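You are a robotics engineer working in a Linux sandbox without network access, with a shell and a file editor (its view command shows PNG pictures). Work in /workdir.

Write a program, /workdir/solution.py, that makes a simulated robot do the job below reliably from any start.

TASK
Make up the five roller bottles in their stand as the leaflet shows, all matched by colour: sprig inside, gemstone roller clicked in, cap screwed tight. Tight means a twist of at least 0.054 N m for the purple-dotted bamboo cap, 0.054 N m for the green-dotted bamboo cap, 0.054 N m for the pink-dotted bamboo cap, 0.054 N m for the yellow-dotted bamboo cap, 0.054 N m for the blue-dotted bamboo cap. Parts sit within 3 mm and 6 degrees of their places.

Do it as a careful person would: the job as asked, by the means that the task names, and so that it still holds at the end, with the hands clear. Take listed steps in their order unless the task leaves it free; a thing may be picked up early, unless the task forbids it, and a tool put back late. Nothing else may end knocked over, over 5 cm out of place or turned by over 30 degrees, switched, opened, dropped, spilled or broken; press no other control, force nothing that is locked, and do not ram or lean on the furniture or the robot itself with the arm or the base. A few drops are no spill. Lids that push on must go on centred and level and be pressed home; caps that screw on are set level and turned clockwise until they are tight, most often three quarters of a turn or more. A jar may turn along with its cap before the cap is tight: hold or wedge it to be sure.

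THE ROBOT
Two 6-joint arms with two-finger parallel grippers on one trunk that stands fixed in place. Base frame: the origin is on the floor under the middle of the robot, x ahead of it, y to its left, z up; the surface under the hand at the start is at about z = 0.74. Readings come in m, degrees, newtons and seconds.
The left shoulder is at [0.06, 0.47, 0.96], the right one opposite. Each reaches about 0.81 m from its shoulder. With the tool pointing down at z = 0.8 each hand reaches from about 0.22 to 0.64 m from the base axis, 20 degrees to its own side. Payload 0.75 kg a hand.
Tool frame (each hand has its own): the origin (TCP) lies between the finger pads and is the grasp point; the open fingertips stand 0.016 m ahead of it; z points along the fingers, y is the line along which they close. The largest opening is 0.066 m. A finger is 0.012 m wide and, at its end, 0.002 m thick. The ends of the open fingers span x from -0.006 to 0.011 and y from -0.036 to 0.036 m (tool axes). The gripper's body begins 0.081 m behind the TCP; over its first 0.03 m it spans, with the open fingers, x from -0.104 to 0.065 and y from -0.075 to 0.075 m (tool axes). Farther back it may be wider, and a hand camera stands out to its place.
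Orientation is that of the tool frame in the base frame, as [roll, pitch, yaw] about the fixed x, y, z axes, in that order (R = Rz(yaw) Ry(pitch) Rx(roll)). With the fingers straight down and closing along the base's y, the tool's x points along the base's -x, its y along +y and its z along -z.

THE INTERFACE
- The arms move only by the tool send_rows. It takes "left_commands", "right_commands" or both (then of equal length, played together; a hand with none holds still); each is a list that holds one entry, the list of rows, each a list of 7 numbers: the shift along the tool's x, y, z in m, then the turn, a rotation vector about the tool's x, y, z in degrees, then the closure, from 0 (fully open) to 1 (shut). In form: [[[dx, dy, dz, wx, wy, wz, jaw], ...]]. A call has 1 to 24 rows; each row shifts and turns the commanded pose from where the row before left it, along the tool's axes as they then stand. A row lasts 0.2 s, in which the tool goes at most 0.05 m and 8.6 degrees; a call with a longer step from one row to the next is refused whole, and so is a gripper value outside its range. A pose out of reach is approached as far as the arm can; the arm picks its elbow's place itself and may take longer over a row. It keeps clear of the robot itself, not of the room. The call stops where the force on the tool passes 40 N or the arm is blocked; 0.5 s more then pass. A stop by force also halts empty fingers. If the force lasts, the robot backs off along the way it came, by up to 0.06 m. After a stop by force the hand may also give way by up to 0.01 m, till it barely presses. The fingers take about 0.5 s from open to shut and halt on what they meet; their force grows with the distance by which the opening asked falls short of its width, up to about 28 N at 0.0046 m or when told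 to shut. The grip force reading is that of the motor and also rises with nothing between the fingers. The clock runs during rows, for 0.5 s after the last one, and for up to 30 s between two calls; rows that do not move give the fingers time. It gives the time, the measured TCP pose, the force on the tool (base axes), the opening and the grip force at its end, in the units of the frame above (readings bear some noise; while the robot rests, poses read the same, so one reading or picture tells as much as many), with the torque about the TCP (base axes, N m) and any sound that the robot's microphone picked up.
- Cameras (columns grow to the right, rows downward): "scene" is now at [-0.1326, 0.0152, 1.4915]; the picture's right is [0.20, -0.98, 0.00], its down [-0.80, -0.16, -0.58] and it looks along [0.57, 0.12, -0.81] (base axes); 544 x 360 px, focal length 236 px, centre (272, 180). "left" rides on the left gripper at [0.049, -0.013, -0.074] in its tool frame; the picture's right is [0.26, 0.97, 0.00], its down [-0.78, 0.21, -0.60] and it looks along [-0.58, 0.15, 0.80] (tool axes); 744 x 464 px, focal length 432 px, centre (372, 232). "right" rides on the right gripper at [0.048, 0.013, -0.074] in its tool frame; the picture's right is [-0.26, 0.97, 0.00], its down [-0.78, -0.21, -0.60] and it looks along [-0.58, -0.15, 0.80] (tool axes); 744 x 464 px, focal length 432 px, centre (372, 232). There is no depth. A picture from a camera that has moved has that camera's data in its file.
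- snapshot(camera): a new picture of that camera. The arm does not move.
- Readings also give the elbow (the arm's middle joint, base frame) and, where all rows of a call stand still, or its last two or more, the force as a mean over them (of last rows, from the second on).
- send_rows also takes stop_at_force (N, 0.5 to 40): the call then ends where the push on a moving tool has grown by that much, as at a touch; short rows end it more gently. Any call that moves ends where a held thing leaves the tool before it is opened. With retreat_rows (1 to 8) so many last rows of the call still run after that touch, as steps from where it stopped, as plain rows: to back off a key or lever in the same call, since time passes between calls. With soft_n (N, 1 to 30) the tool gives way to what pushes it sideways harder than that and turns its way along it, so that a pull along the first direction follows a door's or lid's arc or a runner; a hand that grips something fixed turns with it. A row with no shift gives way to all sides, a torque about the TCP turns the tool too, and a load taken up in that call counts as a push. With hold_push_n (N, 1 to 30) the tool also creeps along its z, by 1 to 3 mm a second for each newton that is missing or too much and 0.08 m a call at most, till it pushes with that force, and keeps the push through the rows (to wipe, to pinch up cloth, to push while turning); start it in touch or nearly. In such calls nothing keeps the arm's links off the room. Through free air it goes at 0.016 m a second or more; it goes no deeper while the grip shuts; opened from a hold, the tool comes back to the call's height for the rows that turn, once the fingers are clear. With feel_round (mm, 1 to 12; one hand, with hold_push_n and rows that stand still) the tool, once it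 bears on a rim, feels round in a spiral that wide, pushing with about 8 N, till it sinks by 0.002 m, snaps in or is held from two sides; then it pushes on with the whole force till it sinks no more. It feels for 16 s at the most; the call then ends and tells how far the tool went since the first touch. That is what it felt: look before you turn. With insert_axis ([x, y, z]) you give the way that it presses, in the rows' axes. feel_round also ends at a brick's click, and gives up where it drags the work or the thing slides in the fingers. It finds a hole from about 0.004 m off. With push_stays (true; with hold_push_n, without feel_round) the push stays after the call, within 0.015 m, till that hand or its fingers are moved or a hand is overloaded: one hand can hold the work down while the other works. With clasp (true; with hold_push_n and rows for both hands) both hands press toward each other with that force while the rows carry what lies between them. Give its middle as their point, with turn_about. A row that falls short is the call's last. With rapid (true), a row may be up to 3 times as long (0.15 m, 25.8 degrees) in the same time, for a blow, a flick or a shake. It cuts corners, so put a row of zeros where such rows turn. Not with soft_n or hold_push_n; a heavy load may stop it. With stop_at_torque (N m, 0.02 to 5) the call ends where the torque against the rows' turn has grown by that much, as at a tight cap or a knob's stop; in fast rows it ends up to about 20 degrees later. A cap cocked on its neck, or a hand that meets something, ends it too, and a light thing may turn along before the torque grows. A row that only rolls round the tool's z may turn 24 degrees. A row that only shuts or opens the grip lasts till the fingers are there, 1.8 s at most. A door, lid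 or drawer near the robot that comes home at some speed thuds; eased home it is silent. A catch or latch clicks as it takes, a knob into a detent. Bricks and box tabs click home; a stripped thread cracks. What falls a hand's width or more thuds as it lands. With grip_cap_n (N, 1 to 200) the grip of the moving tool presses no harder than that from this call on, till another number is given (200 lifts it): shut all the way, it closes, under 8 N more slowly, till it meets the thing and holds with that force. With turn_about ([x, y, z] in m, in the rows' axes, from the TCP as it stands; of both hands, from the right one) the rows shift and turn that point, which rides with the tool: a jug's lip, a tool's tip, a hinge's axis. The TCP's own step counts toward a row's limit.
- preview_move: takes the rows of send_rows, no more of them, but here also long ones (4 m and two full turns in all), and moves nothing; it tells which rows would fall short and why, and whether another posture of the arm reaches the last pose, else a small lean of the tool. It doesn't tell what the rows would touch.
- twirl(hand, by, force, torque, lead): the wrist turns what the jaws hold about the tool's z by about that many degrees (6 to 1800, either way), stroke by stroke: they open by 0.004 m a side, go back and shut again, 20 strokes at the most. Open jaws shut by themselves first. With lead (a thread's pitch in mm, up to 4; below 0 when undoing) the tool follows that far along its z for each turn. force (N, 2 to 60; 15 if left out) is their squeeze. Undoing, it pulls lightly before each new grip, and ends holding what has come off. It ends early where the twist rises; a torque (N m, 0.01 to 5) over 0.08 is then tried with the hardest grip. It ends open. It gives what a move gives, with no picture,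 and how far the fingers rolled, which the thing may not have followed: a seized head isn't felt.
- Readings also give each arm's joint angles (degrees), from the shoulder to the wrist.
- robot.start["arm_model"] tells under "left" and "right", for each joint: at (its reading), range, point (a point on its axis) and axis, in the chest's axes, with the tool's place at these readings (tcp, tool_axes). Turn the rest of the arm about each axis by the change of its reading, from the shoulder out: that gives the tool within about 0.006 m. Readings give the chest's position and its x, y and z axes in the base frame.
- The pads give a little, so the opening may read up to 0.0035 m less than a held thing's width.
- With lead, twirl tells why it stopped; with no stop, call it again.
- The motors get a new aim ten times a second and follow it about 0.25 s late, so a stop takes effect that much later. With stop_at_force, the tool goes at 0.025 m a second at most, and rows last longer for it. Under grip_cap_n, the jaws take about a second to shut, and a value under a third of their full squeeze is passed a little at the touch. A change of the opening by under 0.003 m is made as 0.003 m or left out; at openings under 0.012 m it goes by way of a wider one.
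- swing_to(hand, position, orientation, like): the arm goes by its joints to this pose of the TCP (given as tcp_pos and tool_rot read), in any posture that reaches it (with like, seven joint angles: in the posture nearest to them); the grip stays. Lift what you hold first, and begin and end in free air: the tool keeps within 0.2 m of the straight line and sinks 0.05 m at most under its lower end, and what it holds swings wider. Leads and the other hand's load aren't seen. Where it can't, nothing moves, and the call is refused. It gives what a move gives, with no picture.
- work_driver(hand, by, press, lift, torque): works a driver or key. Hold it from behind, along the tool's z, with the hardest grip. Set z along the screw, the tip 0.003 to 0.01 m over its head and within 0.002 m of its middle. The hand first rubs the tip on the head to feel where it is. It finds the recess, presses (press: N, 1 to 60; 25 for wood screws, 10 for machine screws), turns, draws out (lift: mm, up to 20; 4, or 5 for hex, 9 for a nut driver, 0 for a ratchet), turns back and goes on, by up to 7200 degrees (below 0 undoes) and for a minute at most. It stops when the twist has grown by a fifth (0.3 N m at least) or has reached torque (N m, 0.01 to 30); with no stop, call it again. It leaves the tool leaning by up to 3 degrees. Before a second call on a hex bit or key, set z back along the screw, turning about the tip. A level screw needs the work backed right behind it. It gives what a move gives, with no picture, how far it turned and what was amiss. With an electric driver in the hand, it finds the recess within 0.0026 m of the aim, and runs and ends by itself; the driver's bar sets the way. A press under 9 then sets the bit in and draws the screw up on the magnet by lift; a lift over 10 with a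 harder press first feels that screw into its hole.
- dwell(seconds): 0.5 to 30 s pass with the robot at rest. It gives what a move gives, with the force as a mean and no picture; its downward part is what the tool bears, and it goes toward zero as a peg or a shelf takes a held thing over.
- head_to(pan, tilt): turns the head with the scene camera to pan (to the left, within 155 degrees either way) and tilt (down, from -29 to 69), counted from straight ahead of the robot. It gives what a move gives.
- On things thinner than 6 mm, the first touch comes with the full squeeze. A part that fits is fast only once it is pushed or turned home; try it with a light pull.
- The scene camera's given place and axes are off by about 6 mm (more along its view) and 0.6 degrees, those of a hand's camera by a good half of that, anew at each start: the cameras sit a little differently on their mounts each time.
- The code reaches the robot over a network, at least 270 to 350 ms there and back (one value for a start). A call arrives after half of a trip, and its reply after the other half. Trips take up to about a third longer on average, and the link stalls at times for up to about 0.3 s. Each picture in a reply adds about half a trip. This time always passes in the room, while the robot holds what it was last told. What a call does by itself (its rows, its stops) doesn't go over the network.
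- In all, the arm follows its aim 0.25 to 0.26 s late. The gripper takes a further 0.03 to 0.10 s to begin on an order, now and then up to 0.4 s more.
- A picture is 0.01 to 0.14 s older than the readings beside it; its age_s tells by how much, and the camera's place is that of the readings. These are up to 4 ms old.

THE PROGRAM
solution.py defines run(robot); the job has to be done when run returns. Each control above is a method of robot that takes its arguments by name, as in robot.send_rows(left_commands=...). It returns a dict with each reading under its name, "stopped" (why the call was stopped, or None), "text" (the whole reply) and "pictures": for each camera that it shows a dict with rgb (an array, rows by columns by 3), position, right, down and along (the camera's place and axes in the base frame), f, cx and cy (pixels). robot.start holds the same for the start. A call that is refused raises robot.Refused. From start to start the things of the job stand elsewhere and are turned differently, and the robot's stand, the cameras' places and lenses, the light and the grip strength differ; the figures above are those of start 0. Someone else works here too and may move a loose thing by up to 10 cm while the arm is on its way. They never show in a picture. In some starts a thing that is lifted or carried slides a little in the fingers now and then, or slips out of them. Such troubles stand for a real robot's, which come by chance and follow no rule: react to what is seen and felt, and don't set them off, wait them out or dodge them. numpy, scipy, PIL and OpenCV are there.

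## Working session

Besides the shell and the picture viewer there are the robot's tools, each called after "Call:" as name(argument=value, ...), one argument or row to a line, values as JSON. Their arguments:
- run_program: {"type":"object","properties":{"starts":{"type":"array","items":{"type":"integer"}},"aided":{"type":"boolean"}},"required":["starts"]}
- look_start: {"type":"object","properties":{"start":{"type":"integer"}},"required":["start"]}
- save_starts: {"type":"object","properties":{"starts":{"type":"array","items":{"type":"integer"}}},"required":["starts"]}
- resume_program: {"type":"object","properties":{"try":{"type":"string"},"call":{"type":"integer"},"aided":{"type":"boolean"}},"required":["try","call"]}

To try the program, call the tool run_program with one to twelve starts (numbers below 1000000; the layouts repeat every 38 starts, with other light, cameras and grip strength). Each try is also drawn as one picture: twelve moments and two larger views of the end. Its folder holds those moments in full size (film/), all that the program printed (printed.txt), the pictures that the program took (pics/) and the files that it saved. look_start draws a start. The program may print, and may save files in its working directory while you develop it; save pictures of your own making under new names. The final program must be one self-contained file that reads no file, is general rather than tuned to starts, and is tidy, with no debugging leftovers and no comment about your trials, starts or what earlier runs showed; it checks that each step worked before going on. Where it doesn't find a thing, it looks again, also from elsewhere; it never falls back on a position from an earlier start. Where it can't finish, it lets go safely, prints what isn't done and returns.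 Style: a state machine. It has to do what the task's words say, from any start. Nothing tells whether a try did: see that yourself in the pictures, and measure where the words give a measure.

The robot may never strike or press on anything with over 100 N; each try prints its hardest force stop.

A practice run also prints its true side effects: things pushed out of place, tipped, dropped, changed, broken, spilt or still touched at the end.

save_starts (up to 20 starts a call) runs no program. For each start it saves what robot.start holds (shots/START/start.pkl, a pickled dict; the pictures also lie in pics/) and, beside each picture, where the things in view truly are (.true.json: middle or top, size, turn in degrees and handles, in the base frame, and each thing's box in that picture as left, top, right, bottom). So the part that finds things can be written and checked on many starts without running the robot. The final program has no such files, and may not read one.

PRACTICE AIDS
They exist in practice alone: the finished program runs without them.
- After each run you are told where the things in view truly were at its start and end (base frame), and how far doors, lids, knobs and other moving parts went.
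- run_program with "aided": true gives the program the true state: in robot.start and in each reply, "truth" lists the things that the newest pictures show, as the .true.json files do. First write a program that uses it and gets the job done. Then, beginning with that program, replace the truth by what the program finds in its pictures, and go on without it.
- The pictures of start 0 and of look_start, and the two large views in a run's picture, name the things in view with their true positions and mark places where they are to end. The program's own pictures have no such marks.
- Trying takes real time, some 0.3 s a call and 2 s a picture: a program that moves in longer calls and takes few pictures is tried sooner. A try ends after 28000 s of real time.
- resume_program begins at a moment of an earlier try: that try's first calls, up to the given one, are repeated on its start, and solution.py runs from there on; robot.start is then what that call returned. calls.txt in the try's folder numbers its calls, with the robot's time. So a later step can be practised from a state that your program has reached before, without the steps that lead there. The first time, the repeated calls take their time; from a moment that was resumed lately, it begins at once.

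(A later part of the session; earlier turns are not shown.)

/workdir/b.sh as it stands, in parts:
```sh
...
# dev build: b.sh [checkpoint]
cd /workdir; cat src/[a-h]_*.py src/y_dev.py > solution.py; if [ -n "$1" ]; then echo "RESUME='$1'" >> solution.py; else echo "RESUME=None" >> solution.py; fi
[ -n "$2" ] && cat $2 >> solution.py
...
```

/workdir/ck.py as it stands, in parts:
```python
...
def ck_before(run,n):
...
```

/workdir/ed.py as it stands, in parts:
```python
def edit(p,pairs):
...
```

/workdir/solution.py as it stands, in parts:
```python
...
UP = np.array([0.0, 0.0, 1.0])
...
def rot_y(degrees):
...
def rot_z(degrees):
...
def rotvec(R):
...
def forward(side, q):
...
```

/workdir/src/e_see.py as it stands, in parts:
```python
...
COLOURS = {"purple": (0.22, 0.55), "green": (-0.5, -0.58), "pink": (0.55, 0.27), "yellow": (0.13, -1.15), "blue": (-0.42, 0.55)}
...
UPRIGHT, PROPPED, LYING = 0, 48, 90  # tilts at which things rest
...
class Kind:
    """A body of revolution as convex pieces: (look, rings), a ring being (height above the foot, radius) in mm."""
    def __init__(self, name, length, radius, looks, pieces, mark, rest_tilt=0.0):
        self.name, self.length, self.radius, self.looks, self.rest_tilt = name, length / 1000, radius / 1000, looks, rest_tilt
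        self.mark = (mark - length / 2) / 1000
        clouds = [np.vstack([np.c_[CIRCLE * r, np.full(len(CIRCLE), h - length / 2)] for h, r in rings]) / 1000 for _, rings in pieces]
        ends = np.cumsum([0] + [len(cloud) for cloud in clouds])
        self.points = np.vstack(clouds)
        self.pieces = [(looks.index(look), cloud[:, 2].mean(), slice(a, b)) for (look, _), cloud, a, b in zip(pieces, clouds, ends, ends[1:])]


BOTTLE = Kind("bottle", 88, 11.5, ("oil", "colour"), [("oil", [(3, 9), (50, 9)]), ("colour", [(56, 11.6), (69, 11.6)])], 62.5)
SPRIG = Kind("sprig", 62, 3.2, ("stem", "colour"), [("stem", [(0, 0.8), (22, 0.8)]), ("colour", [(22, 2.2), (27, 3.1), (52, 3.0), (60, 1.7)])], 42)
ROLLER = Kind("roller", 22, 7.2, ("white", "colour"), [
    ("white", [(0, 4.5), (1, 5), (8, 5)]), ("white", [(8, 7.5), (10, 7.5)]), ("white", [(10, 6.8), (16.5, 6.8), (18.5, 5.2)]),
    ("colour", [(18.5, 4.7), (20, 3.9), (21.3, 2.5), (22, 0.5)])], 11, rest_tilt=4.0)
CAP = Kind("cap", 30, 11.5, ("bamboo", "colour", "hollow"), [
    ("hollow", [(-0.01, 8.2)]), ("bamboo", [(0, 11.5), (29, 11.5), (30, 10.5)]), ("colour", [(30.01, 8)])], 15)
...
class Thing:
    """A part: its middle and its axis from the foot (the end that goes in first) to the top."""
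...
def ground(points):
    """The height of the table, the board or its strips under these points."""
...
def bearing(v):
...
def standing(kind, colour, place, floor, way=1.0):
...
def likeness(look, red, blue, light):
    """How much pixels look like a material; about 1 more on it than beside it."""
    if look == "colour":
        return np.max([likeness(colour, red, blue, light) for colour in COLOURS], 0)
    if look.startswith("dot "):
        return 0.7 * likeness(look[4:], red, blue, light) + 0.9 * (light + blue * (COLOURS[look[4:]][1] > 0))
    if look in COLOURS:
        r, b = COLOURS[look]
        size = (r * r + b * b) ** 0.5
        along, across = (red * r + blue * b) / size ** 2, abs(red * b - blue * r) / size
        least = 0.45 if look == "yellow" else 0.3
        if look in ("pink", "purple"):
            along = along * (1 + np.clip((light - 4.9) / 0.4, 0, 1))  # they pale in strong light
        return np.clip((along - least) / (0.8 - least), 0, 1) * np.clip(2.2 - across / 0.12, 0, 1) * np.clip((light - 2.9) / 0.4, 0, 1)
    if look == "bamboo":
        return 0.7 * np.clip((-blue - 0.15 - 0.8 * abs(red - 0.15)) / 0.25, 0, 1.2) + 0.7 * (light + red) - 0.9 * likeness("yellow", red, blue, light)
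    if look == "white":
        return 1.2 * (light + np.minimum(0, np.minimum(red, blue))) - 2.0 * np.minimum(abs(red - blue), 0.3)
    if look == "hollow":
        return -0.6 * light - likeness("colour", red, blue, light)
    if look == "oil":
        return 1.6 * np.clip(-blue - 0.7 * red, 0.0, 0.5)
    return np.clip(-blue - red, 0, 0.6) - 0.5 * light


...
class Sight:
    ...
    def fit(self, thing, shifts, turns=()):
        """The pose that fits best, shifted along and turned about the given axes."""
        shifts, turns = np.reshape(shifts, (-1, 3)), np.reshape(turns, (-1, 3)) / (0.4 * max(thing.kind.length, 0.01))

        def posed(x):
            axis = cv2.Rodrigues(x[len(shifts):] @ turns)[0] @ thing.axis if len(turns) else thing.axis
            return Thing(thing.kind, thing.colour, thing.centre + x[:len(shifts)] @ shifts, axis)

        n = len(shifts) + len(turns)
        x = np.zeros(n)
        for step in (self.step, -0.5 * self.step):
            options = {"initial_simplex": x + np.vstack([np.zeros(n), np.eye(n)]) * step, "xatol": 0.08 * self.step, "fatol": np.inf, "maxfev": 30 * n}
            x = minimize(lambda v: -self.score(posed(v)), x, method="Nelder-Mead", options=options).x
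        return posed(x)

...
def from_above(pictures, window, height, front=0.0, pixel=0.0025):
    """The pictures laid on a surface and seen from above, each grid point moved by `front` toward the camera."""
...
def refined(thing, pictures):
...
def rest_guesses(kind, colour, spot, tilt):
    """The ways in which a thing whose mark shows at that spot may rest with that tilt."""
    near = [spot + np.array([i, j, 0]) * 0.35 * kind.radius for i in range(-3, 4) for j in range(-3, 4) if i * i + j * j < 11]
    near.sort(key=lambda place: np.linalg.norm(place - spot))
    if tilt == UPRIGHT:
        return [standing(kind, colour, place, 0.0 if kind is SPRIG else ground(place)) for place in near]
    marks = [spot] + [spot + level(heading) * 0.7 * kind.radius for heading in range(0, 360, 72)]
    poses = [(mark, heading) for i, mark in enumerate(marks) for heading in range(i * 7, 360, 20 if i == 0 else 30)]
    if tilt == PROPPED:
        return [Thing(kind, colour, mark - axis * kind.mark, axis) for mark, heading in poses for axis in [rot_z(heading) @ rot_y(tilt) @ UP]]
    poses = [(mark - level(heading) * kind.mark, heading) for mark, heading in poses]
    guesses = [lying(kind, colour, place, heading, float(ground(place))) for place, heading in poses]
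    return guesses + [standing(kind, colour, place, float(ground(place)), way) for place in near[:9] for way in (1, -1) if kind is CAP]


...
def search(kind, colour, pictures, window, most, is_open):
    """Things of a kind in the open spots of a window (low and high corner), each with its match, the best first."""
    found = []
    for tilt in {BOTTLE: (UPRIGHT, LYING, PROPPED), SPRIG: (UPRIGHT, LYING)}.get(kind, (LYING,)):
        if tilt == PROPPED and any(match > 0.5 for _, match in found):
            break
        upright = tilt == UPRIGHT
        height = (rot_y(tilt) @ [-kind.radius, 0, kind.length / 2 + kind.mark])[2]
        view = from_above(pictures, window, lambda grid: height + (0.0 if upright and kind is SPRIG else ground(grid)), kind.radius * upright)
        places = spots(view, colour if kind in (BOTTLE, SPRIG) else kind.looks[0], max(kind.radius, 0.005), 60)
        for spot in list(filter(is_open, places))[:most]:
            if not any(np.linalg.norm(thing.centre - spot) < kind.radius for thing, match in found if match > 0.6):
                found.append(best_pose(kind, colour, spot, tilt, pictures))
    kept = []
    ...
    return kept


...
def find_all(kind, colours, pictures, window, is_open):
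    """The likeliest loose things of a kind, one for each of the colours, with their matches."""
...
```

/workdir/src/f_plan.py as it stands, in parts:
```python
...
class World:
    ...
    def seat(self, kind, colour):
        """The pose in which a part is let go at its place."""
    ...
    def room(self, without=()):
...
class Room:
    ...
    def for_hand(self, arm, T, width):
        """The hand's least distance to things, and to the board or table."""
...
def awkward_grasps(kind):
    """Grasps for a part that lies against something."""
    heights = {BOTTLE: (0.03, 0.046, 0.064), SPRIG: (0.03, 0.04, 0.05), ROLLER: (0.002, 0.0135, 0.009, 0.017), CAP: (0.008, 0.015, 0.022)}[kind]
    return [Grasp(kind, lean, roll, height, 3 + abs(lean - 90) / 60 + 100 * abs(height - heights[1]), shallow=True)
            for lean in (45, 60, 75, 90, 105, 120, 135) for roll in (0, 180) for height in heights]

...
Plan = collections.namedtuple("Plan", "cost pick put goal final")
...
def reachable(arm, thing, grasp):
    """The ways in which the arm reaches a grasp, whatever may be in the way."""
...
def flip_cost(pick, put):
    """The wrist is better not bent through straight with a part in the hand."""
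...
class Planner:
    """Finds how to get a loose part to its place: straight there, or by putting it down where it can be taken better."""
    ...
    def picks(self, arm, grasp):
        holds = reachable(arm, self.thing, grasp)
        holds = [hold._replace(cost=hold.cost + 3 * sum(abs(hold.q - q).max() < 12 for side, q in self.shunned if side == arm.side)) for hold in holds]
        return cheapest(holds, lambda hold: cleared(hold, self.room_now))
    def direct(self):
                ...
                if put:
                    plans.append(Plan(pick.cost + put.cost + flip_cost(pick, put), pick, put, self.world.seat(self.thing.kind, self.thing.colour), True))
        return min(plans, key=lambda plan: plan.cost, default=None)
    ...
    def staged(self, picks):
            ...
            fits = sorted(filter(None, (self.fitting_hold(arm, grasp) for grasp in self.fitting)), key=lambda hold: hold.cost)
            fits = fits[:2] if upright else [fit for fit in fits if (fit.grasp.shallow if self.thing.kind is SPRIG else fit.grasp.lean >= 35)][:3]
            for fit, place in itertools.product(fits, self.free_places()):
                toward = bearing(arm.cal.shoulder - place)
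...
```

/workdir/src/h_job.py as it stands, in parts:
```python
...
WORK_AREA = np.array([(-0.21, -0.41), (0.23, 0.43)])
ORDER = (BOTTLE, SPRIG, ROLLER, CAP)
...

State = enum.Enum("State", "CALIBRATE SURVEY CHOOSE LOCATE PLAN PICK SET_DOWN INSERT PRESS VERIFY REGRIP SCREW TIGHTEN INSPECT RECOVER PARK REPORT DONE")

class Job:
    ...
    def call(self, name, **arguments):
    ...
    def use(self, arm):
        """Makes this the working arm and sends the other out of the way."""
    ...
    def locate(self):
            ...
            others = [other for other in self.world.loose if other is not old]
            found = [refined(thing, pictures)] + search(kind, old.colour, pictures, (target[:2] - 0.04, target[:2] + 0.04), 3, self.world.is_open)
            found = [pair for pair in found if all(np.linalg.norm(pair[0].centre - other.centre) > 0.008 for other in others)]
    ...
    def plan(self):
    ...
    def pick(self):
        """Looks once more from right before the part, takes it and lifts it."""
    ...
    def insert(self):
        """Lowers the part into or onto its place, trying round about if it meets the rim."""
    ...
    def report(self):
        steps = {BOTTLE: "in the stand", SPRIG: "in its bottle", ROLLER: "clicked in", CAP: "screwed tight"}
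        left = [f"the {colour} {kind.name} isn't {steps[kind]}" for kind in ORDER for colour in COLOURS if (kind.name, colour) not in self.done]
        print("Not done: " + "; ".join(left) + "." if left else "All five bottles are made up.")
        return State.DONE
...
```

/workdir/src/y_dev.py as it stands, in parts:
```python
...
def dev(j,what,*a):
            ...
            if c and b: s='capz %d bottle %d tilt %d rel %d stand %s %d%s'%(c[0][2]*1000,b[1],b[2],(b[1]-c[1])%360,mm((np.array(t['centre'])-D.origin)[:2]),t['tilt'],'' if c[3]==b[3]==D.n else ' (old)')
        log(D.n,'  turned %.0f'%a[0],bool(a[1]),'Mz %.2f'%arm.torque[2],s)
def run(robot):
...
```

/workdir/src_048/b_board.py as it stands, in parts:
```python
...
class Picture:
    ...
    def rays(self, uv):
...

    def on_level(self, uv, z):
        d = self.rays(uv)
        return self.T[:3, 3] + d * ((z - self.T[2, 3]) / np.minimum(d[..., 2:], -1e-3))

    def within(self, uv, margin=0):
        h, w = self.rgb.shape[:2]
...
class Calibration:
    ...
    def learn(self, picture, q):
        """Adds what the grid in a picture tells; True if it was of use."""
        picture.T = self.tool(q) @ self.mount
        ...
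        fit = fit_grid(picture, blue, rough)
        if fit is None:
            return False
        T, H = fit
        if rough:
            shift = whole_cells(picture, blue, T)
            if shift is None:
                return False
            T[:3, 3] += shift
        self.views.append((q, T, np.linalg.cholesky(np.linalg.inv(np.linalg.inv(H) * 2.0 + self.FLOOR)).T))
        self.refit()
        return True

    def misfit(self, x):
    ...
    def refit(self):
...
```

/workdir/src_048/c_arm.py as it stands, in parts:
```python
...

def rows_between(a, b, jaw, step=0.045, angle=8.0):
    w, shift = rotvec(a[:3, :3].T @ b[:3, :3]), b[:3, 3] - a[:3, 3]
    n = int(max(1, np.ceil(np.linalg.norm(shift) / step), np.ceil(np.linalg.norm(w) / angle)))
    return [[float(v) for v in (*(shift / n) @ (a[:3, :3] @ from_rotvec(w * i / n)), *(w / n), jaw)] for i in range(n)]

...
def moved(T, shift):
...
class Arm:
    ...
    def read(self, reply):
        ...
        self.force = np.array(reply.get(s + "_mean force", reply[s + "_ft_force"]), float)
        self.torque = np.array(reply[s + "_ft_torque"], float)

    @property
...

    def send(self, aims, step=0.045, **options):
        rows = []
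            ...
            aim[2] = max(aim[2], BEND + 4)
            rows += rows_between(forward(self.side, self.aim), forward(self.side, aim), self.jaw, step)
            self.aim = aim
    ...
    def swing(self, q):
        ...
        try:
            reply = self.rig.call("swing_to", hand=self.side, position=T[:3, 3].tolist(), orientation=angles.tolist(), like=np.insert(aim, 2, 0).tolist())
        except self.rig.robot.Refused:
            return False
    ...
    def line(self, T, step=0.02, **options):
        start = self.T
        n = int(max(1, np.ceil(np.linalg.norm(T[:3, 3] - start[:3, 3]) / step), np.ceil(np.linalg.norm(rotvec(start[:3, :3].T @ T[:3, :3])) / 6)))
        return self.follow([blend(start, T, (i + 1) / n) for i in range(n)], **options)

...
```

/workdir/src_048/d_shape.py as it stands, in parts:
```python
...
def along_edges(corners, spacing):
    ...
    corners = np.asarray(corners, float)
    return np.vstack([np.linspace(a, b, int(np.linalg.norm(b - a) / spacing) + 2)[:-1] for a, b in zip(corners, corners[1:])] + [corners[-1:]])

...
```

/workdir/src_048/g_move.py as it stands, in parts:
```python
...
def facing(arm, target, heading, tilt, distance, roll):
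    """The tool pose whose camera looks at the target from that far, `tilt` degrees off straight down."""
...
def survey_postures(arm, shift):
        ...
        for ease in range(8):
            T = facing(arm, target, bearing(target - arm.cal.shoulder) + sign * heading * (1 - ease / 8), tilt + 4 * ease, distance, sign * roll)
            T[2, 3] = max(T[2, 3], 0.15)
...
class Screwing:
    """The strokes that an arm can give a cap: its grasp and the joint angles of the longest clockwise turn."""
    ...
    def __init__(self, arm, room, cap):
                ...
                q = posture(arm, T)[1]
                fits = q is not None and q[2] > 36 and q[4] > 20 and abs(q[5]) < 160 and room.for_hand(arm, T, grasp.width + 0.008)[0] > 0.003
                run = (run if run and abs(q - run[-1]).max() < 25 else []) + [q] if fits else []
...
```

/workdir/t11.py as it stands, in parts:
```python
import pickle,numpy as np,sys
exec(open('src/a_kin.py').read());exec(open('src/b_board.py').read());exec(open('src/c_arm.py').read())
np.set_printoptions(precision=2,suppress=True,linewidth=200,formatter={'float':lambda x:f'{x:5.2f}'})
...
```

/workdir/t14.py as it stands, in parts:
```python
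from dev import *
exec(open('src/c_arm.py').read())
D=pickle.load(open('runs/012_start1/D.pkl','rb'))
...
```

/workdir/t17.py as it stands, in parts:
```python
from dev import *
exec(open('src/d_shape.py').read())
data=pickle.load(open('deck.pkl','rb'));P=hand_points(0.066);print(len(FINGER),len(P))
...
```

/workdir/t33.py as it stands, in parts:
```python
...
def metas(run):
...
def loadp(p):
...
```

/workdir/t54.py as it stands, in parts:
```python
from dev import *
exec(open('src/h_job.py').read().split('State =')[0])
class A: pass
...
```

```bash
cd /workdir; python - <<'E'
from ed import edit
edit('b_board.py',[("""    def on_level(self, uv, z):
        d = self.rays(uv)
        return self.T[:3, 3] + d * ((z - self.T[2, 3]) / np.minimum(d[..., 2:], -1e-3))

""",""),
('''        """Adds what the grid in a picture tells; True if it was of use."""''','''        """Adds what the grid in a picture tells, if it shows clearly."""'''),
("""        if fit is None:
            return False
        T, H = fit""","""        if fit is None:
            return
        T, H = fit"""),("""            if shift is None:
                return False""","""            if shift is None:
                return"""),("""        self.refit()
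        return True
""","""        self.refit()
""")])
edit('c_arm.py',[("""        self.torque = np.array(reply[s + "_ft_torque"], float)
""",""),
("""            reply = self.rig.call("swing_to", hand=self.side, position=T[:3, 3].tolist(), orientation=angles.tolist(), like=np.insert(aim, 2, 0).tolist())""",
"""            reply = self.rig.call("swing_to", hand=self.side, position=T[:3, 3].tolist(), orientation=angles.tolist(),
                                  like=np.insert(aim, 2, 0).tolist())"""),
("""        n = int(max(1, np.ceil(np.linalg.norm(T[:3, 3] - start[:3, 3]) / step), np.ceil(np.linalg.norm(rotvec(start[:3, :3].T @ T[:3, :3])) / 6)))
""","""        n = steps_between(start, T, step, 6.0)
"""),
("""def rows_between(a, b, jaw, step=0.045, angle=8.0):
    w, shift = rotvec(a[:3, :3].T @ b[:3, :3]), b[:3, 3] - a[:3, 3]
    n = int(max(1, np.ceil(np.linalg.norm(shift) / step), np.ceil(np.linalg.norm(w) / angle)))
""","""def steps_between(a, b, step, angle):
    \"\"\"How many steps of at most that length and angle lead from one pose to another.\"\"\"
    shift, degrees = np.linalg.norm(b[:3, 3] - a[:3, 3]), np.linalg.norm(rotvec(a[:3, :3].T @ b[:3, :3]))
    return int(np.ceil(max(1, shift / step, degrees / angle)))


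def rows_between(a, b, jaw):
    w, shift, n = rotvec(a[:3, :3].T @ b[:3, :3]), b[:3, 3] - a[:3, 3], steps_between(a, b, 0.045, 8.0)
"""),
("def send(self, aims, step=0.045, **options):","def send(self, aims, **options):"),
("forward(self.side, aim), self.jaw, step)","forward(self.side, aim), self.jaw)")])
edit('y_dev.py',[("'Mz %.2f'%arm.torque[2],s)","s)")])
edit('d_shape.py',[("""    return np.vstack([np.linspace(a, b, int(np.linalg.norm(b - a) / spacing) + 2)[:-1] for a, b in zip(corners, corners[1:])] + [corners[-1:]])""",
"""    edges = [np.linspace(a, b, int(np.linalg.norm(b - a) / spacing) + 2)[:-1] for a, b in zip(corners, corners[1:])]
    return np.vstack(edges + [corners[-1:]])""")])
edit('e_see.py',[("""        self.pieces = [(looks.index(look), cloud[:, 2].mean(), slice(a, b)) for (look, _), cloud, a, b in zip(pieces, clouds, ends, ends[1:])]""",
"""        self.pieces = [(looks.index(look), cloud[:, 2].mean(), slice(a, b))
                       for (look, _), cloud, a, b in zip(pieces, clouds, ends, ends[1:])]"""),
("""SPRIG = Kind("sprig", 62, 3.2, ("stem", "colour"), [("stem", [(0, 0.8), (22, 0.8)]), ("colour",""","""SPRIG = Kind("sprig", 62, 3.2, ("stem", "colour"), [
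    ("stem", [(0, 0.8), (22, 0.8)]), ("colour","""),
("""        return 0.7 * np.clip((-blue - 0.15 - 0.8 * abs(red - 0.15)) / 0.25, 0, 1.2) + 0.7 * (light + red) - 0.9 * likeness("yellow", red, blue, light)""",
"""        warm = np.clip((-blue - 0.15 - 0.8 * abs(red - 0.15)) / 0.25, 0, 1.2)
        return 0.7 * warm + 0.7 * (light + red) - 0.9 * likeness("yellow", red, blue, light)"""),
("""            options = {"initial_simplex": x + np.vstack([np.zeros(n), np.eye(n)]) * step, "xatol": 0.08 * self.step, "fatol": np.inf, "maxfev": 30 * n}""",
"""            simplex = x + np.vstack([np.zeros(n), np.eye(n)]) * step
            options = {"initial_simplex": simplex, "xatol": 0.08 * self.step, "fatol": np.inf, "maxfev": 30 * n}"""),
("""        return [Thing(kind, colour, mark - axis * kind.mark, axis) for mark, heading in poses for axis in [rot_z(heading) @ rot_y(tilt) @ UP]]""",
"""        poses = [(mark, rot_z(heading) @ rot_y(tilt) @ UP) for mark, heading in poses]
        return [Thing(kind, colour, mark - axis * kind.mark, axis) for mark, axis in poses]"""),
("""        upright = tilt == UPRIGHT
        height = (rot_y(tilt) @ [-kind.radius, 0, kind.length / 2 + kind.mark])[2]
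        view = from_above(pictures, window, lambda grid: height + (0.0 if upright and kind is SPRIG else ground(grid)), kind.radius * upright)""",
"""        upright = tilt == UPRIGHT
        height, in_hole = (rot_y(tilt) @ [-kind.radius, 0, kind.length / 2 + kind.mark])[2], upright and kind is SPRIG
        view = from_above(pictures, window, lambda grid: height + (0.0 if in_hole else ground(grid)), kind.radius * upright)""")])
edit('f_plan.py',[("""    heights = {BOTTLE: (0.03, 0.046, 0.064), SPRIG: (0.03, 0.04, 0.05), ROLLER:""","""    heights = {BOTTLE: (0.03, 0.046, 0.064), SPRIG: (0.03, 0.04, 0.05),
               ROLLER:"""),
("""        holds = reachable(arm, self.thing, grasp)
        holds = [hold._replace(cost=hold.cost + 3 * sum(abs(hold.q - q).max() < 12 for side, q in self.shunned if side == arm.side)) for hold in holds]""",
"""        holds, failed = reachable(arm, self.thing, grasp), [q for side, q in self.shunned if side == arm.side]
        holds = [hold._replace(cost=hold.cost + 3 * sum(abs(hold.q - q).max() < 12 for q in failed)) for hold in holds]"""),
("""                    plans.append(Plan(pick.cost + put.cost + flip_cost(pick, put), pick, put, self.world.seat(self.thing.kind, self.thing.colour), True))""",
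"""                    seat = self.world.seat(self.thing.kind, self.thing.colour)
                    plans.append(Plan(pick.cost + put.cost + flip_cost(pick, put), pick, put, seat, True))"""),
("""            fits = fits[:2] if upright else [fit for fit in fits if (fit.grasp.shallow if self.thing.kind is SPRIG else fit.grasp.lean >= 35)][:3]
""","""            slanted = [fit for fit in fits if (fit.grasp.shallow if self.thing.kind is SPRIG else fit.grasp.lean >= 35)]
            fits = fits[:2] if upright else slanted[:3]
""")])
edit('g_move.py',[("""            T = facing(arm, target, bearing(target - arm.cal.shoulder) + sign * heading * (1 - ease / 8), tilt + 4 * ease, distance, sign * roll)""",
"""            toward = bearing(target - arm.cal.shoulder) + sign * heading * (1 - ease / 8)
            T = facing(arm, target, toward, tilt + 4 * ease, distance, sign * roll)"""),
("""                fits = q is not None and q[2] > 36 and q[4] > 20 and abs(q[5]) < 160 and room.for_hand(arm, T, grasp.width + 0.008)[0] > 0.003""",
"""                easy = q is not None and q[2] > 36 and q[4] > 20 and abs(q[5]) < 160
                fits = easy and room.for_hand(arm, T, grasp.width + 0.008)[0] > 0.003""")])
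edit('h_job.py',[("""PRESS VERIFY REGRIP SCREW TIGHTEN INSPECT RECOVER PARK REPORT DONE")""","""PRESS VERIFY REGRIP SCREW TIGHTEN "
                           "INSPECT RECOVER PARK REPORT DONE")"""),
("""            found = [refined(thing, pictures)] + search(kind, old.colour, pictures, (target[:2] - 0.04, target[:2] + 0.04), 3, self.world.is_open)""",
"""            window = (target[:2] - 0.04, target[:2] + 0.04)
            found = [refined(thing, pictures)] + search(kind, old.colour, pictures, window, 3, self.world.is_open)"""),
("""        left = [f"the {colour} {kind.name} isn't {steps[kind]}" for kind in ORDER for colour in COLOURS if (kind.name, colour) not in self.done]""",
"""        left = [f"the {colour} {kind.name} isn't {steps[kind]}"
                for kind, colour in itertools.product(ORDER, COLOURS) if (kind.name, colour) not in self.done]""")])
E
./fin.sh; grep -n "rows_between\|step=" src/[a-h]_*.py | cut -c1-170; cp solution.py final_050.py; sed -n 1,25p solution.py; grep -n "#" solution.py | grep -v -- "# ------" | cut -c1-190
```

```text
unused def inspect
unused def recover
unused def park
unused def report
2244 lines; over 140: 0 max 138
src/c_arm.py:35:def rows_between(a, b, jaw):
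src/c_arm.py:127:            rows += rows_between(forward(self.side, self.aim), forward(self.side, aim), self.jaw)
src/c_arm.py:135:            rows += rows_between(T, moved(T, shift), self.jaw)
src/c_arm.py:211:    def line(self, T, step=0.02, **options):
src/c_arm.py:216:    def glide(self, by, step=0.004, slack=0.0, **options):
"""Makes up five roller bottles in their stand: bottles, then sprigs, rollers and caps, all matched by colour.

The hand cameras calibrate the soft arms on the work board's grid and find the parts by their outlines.
A state machine (Job) takes each part to its place, checks it there and recovers from whatever went amiss.
"""
import collections
import contextlib
import enum
import itertools
import re

import cv2
import numpy as np
from scipy.optimize import minimize
from scipy.spatial.transform import Rotation

# ---------------------------------------------------------------- poses and the arms' kinematics

UP = np.array([0.0, 0.0, 1.0])
SHOULDER = {"left": np.array([0.06, 0.47, 0.96]), "right": np.array([0.06, -0.47, 0.96])}
MIRROR = {"left": -1.0, "right": 1.0}
UPPER, FORE, HAND = np.hypot(0.0595, 0.3), 0.3, 0.1998
BEND = np.degrees(np.arctan2(0.0595, 0.3))
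LOW = np.array([-175.0, -104.0, 2.0, -175.0, -105.0, -175.0])
HIGH = np.array([175.0, 70.0, 178.0, 175.0, 126.0, 175.0])
111:# Places are given in the board's frame: origin in the middle of its top, x away from the robot, y to the left.
417:    STIFFNESS = np.array([1.35, 4.6, 4.0, 0.55, 1.45, 0.17])  # N m a degree
656:UPRIGHT, PROPPED, LYING = 0, 48, 90  # tilts at which things rest
758:            along = along * (1 + np.clip((light - 4.9) / 0.4, 0, 1))  # they pale in strong light
808:        if thing.kind is CAP and thing.colour == "yellow":  # in strong light this dot looks like the bamboo round it
1044:    if thing.kind is BOTTLE:  # it is heavy enough to slide down between the pads
1157:BRUSH = 0.0012  # the heavy board and its strips don't mind a touch, so the fingers may come that much nearer to them
1493:BENT = 15.0  # with the wrist straighter than this, the arm turns it in ways of its own
1494:# Views of the left half of the work area: the spot (x, y), heading off the arm's own, tilt, distance and roll.
1670:    PUSH, TWIST = 5.0, 0.1  # N down on the cap; N m at which a stroke ends, well over what counts as tight
1778:        self.fast, self.done, self.given_up = set(), set(), set()  # parts clicked or tight; parts seen finished; colours
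2113:            if height > MOUTH[kind] + 0.003:  # it has slid in the fingers
```

```bash
cd /workdir; cat > t71.py <<'E'
from ck import *
np.set_printoptions(precision=1,suppress=True,linewidth=200)
j=ck_before('049_start29',1781);w=j.world
p=Planner(w,j.arms,w.loose[0],[]).plan(0);print(p.cost,p.pick.spin,p.pick.q)
j=ck_before('048_start29',63);w=j.world
for t in w.loose[::3]:
    p=Planner(w,j.arms,t,[]).plan(0);print(t,p and (round(p.cost,1),p.final))
a=j.arms[0];print(len(list(survey_postures(a,0*UP))),len(rows_between(a.T,moved(a.T,0.1*UP),0)),len(rows_between(a.T,a.T,0)))
s=Screwing(a,w.room(),standing(CAP,'pink',w.seat(BOTTLE,'pink').centre,0.084));print(len(s.path))
ps=[loadp(p) for p in metas('048_start29') if p.n<64]
for kind in ORDER:
    print([(str(t),round(m,2)) for t,m in find_all(kind,list(COLOURS),ps,WORK_AREA,w.is_open)])
print(search(BOTTLE,'blue',ps,(np.array([-0.1,-0.1]),np.array([0,0.])),2,w.is_open))
E
python t71.py; python -c "import solution"
```

```text
12.859637627605595 -42 [ 35.7  66.8  45.4 -38.8  40.6  65.1]
purple bottle (np.float64(0.0), True)
yellow bottle (np.float64(0.4), True)
green sprig (np.float64(0.0), True)
blue sprig (np.float64(0.9), True)
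pink roller (np.float64(3.9), False)
yellow roller None
blue cap (np.float64(0.9), True)
12 3 1
13
[('purple bottle', 0.63), ('green bottle', 0.64), ('pink bottle', 0.71), ('yellow bottle', 0.6), ('blue bottle', 0.67)]
[('purple sprig', 0.67), ('green sprig', 0.53), ('pink sprig', 0.77), ('yellow sprig', 0.59), ('blue sprig', 0.6)]
[('a roller', 0.9), ('a roller', 0.89), ('a roller', 0.84), ('a roller', 0.84), ('a roller', 0.69), ('a roller', 0.53)]
[('a cap', 0.76), ('a cap', 0.74), ('a cap', 0.68), ('a cap', 0.67), ('a cap', 0.65), ('a cap', 0.0)]
[(<dev.Thing object at 0x7fc360fb3620>, 0.0)]
```

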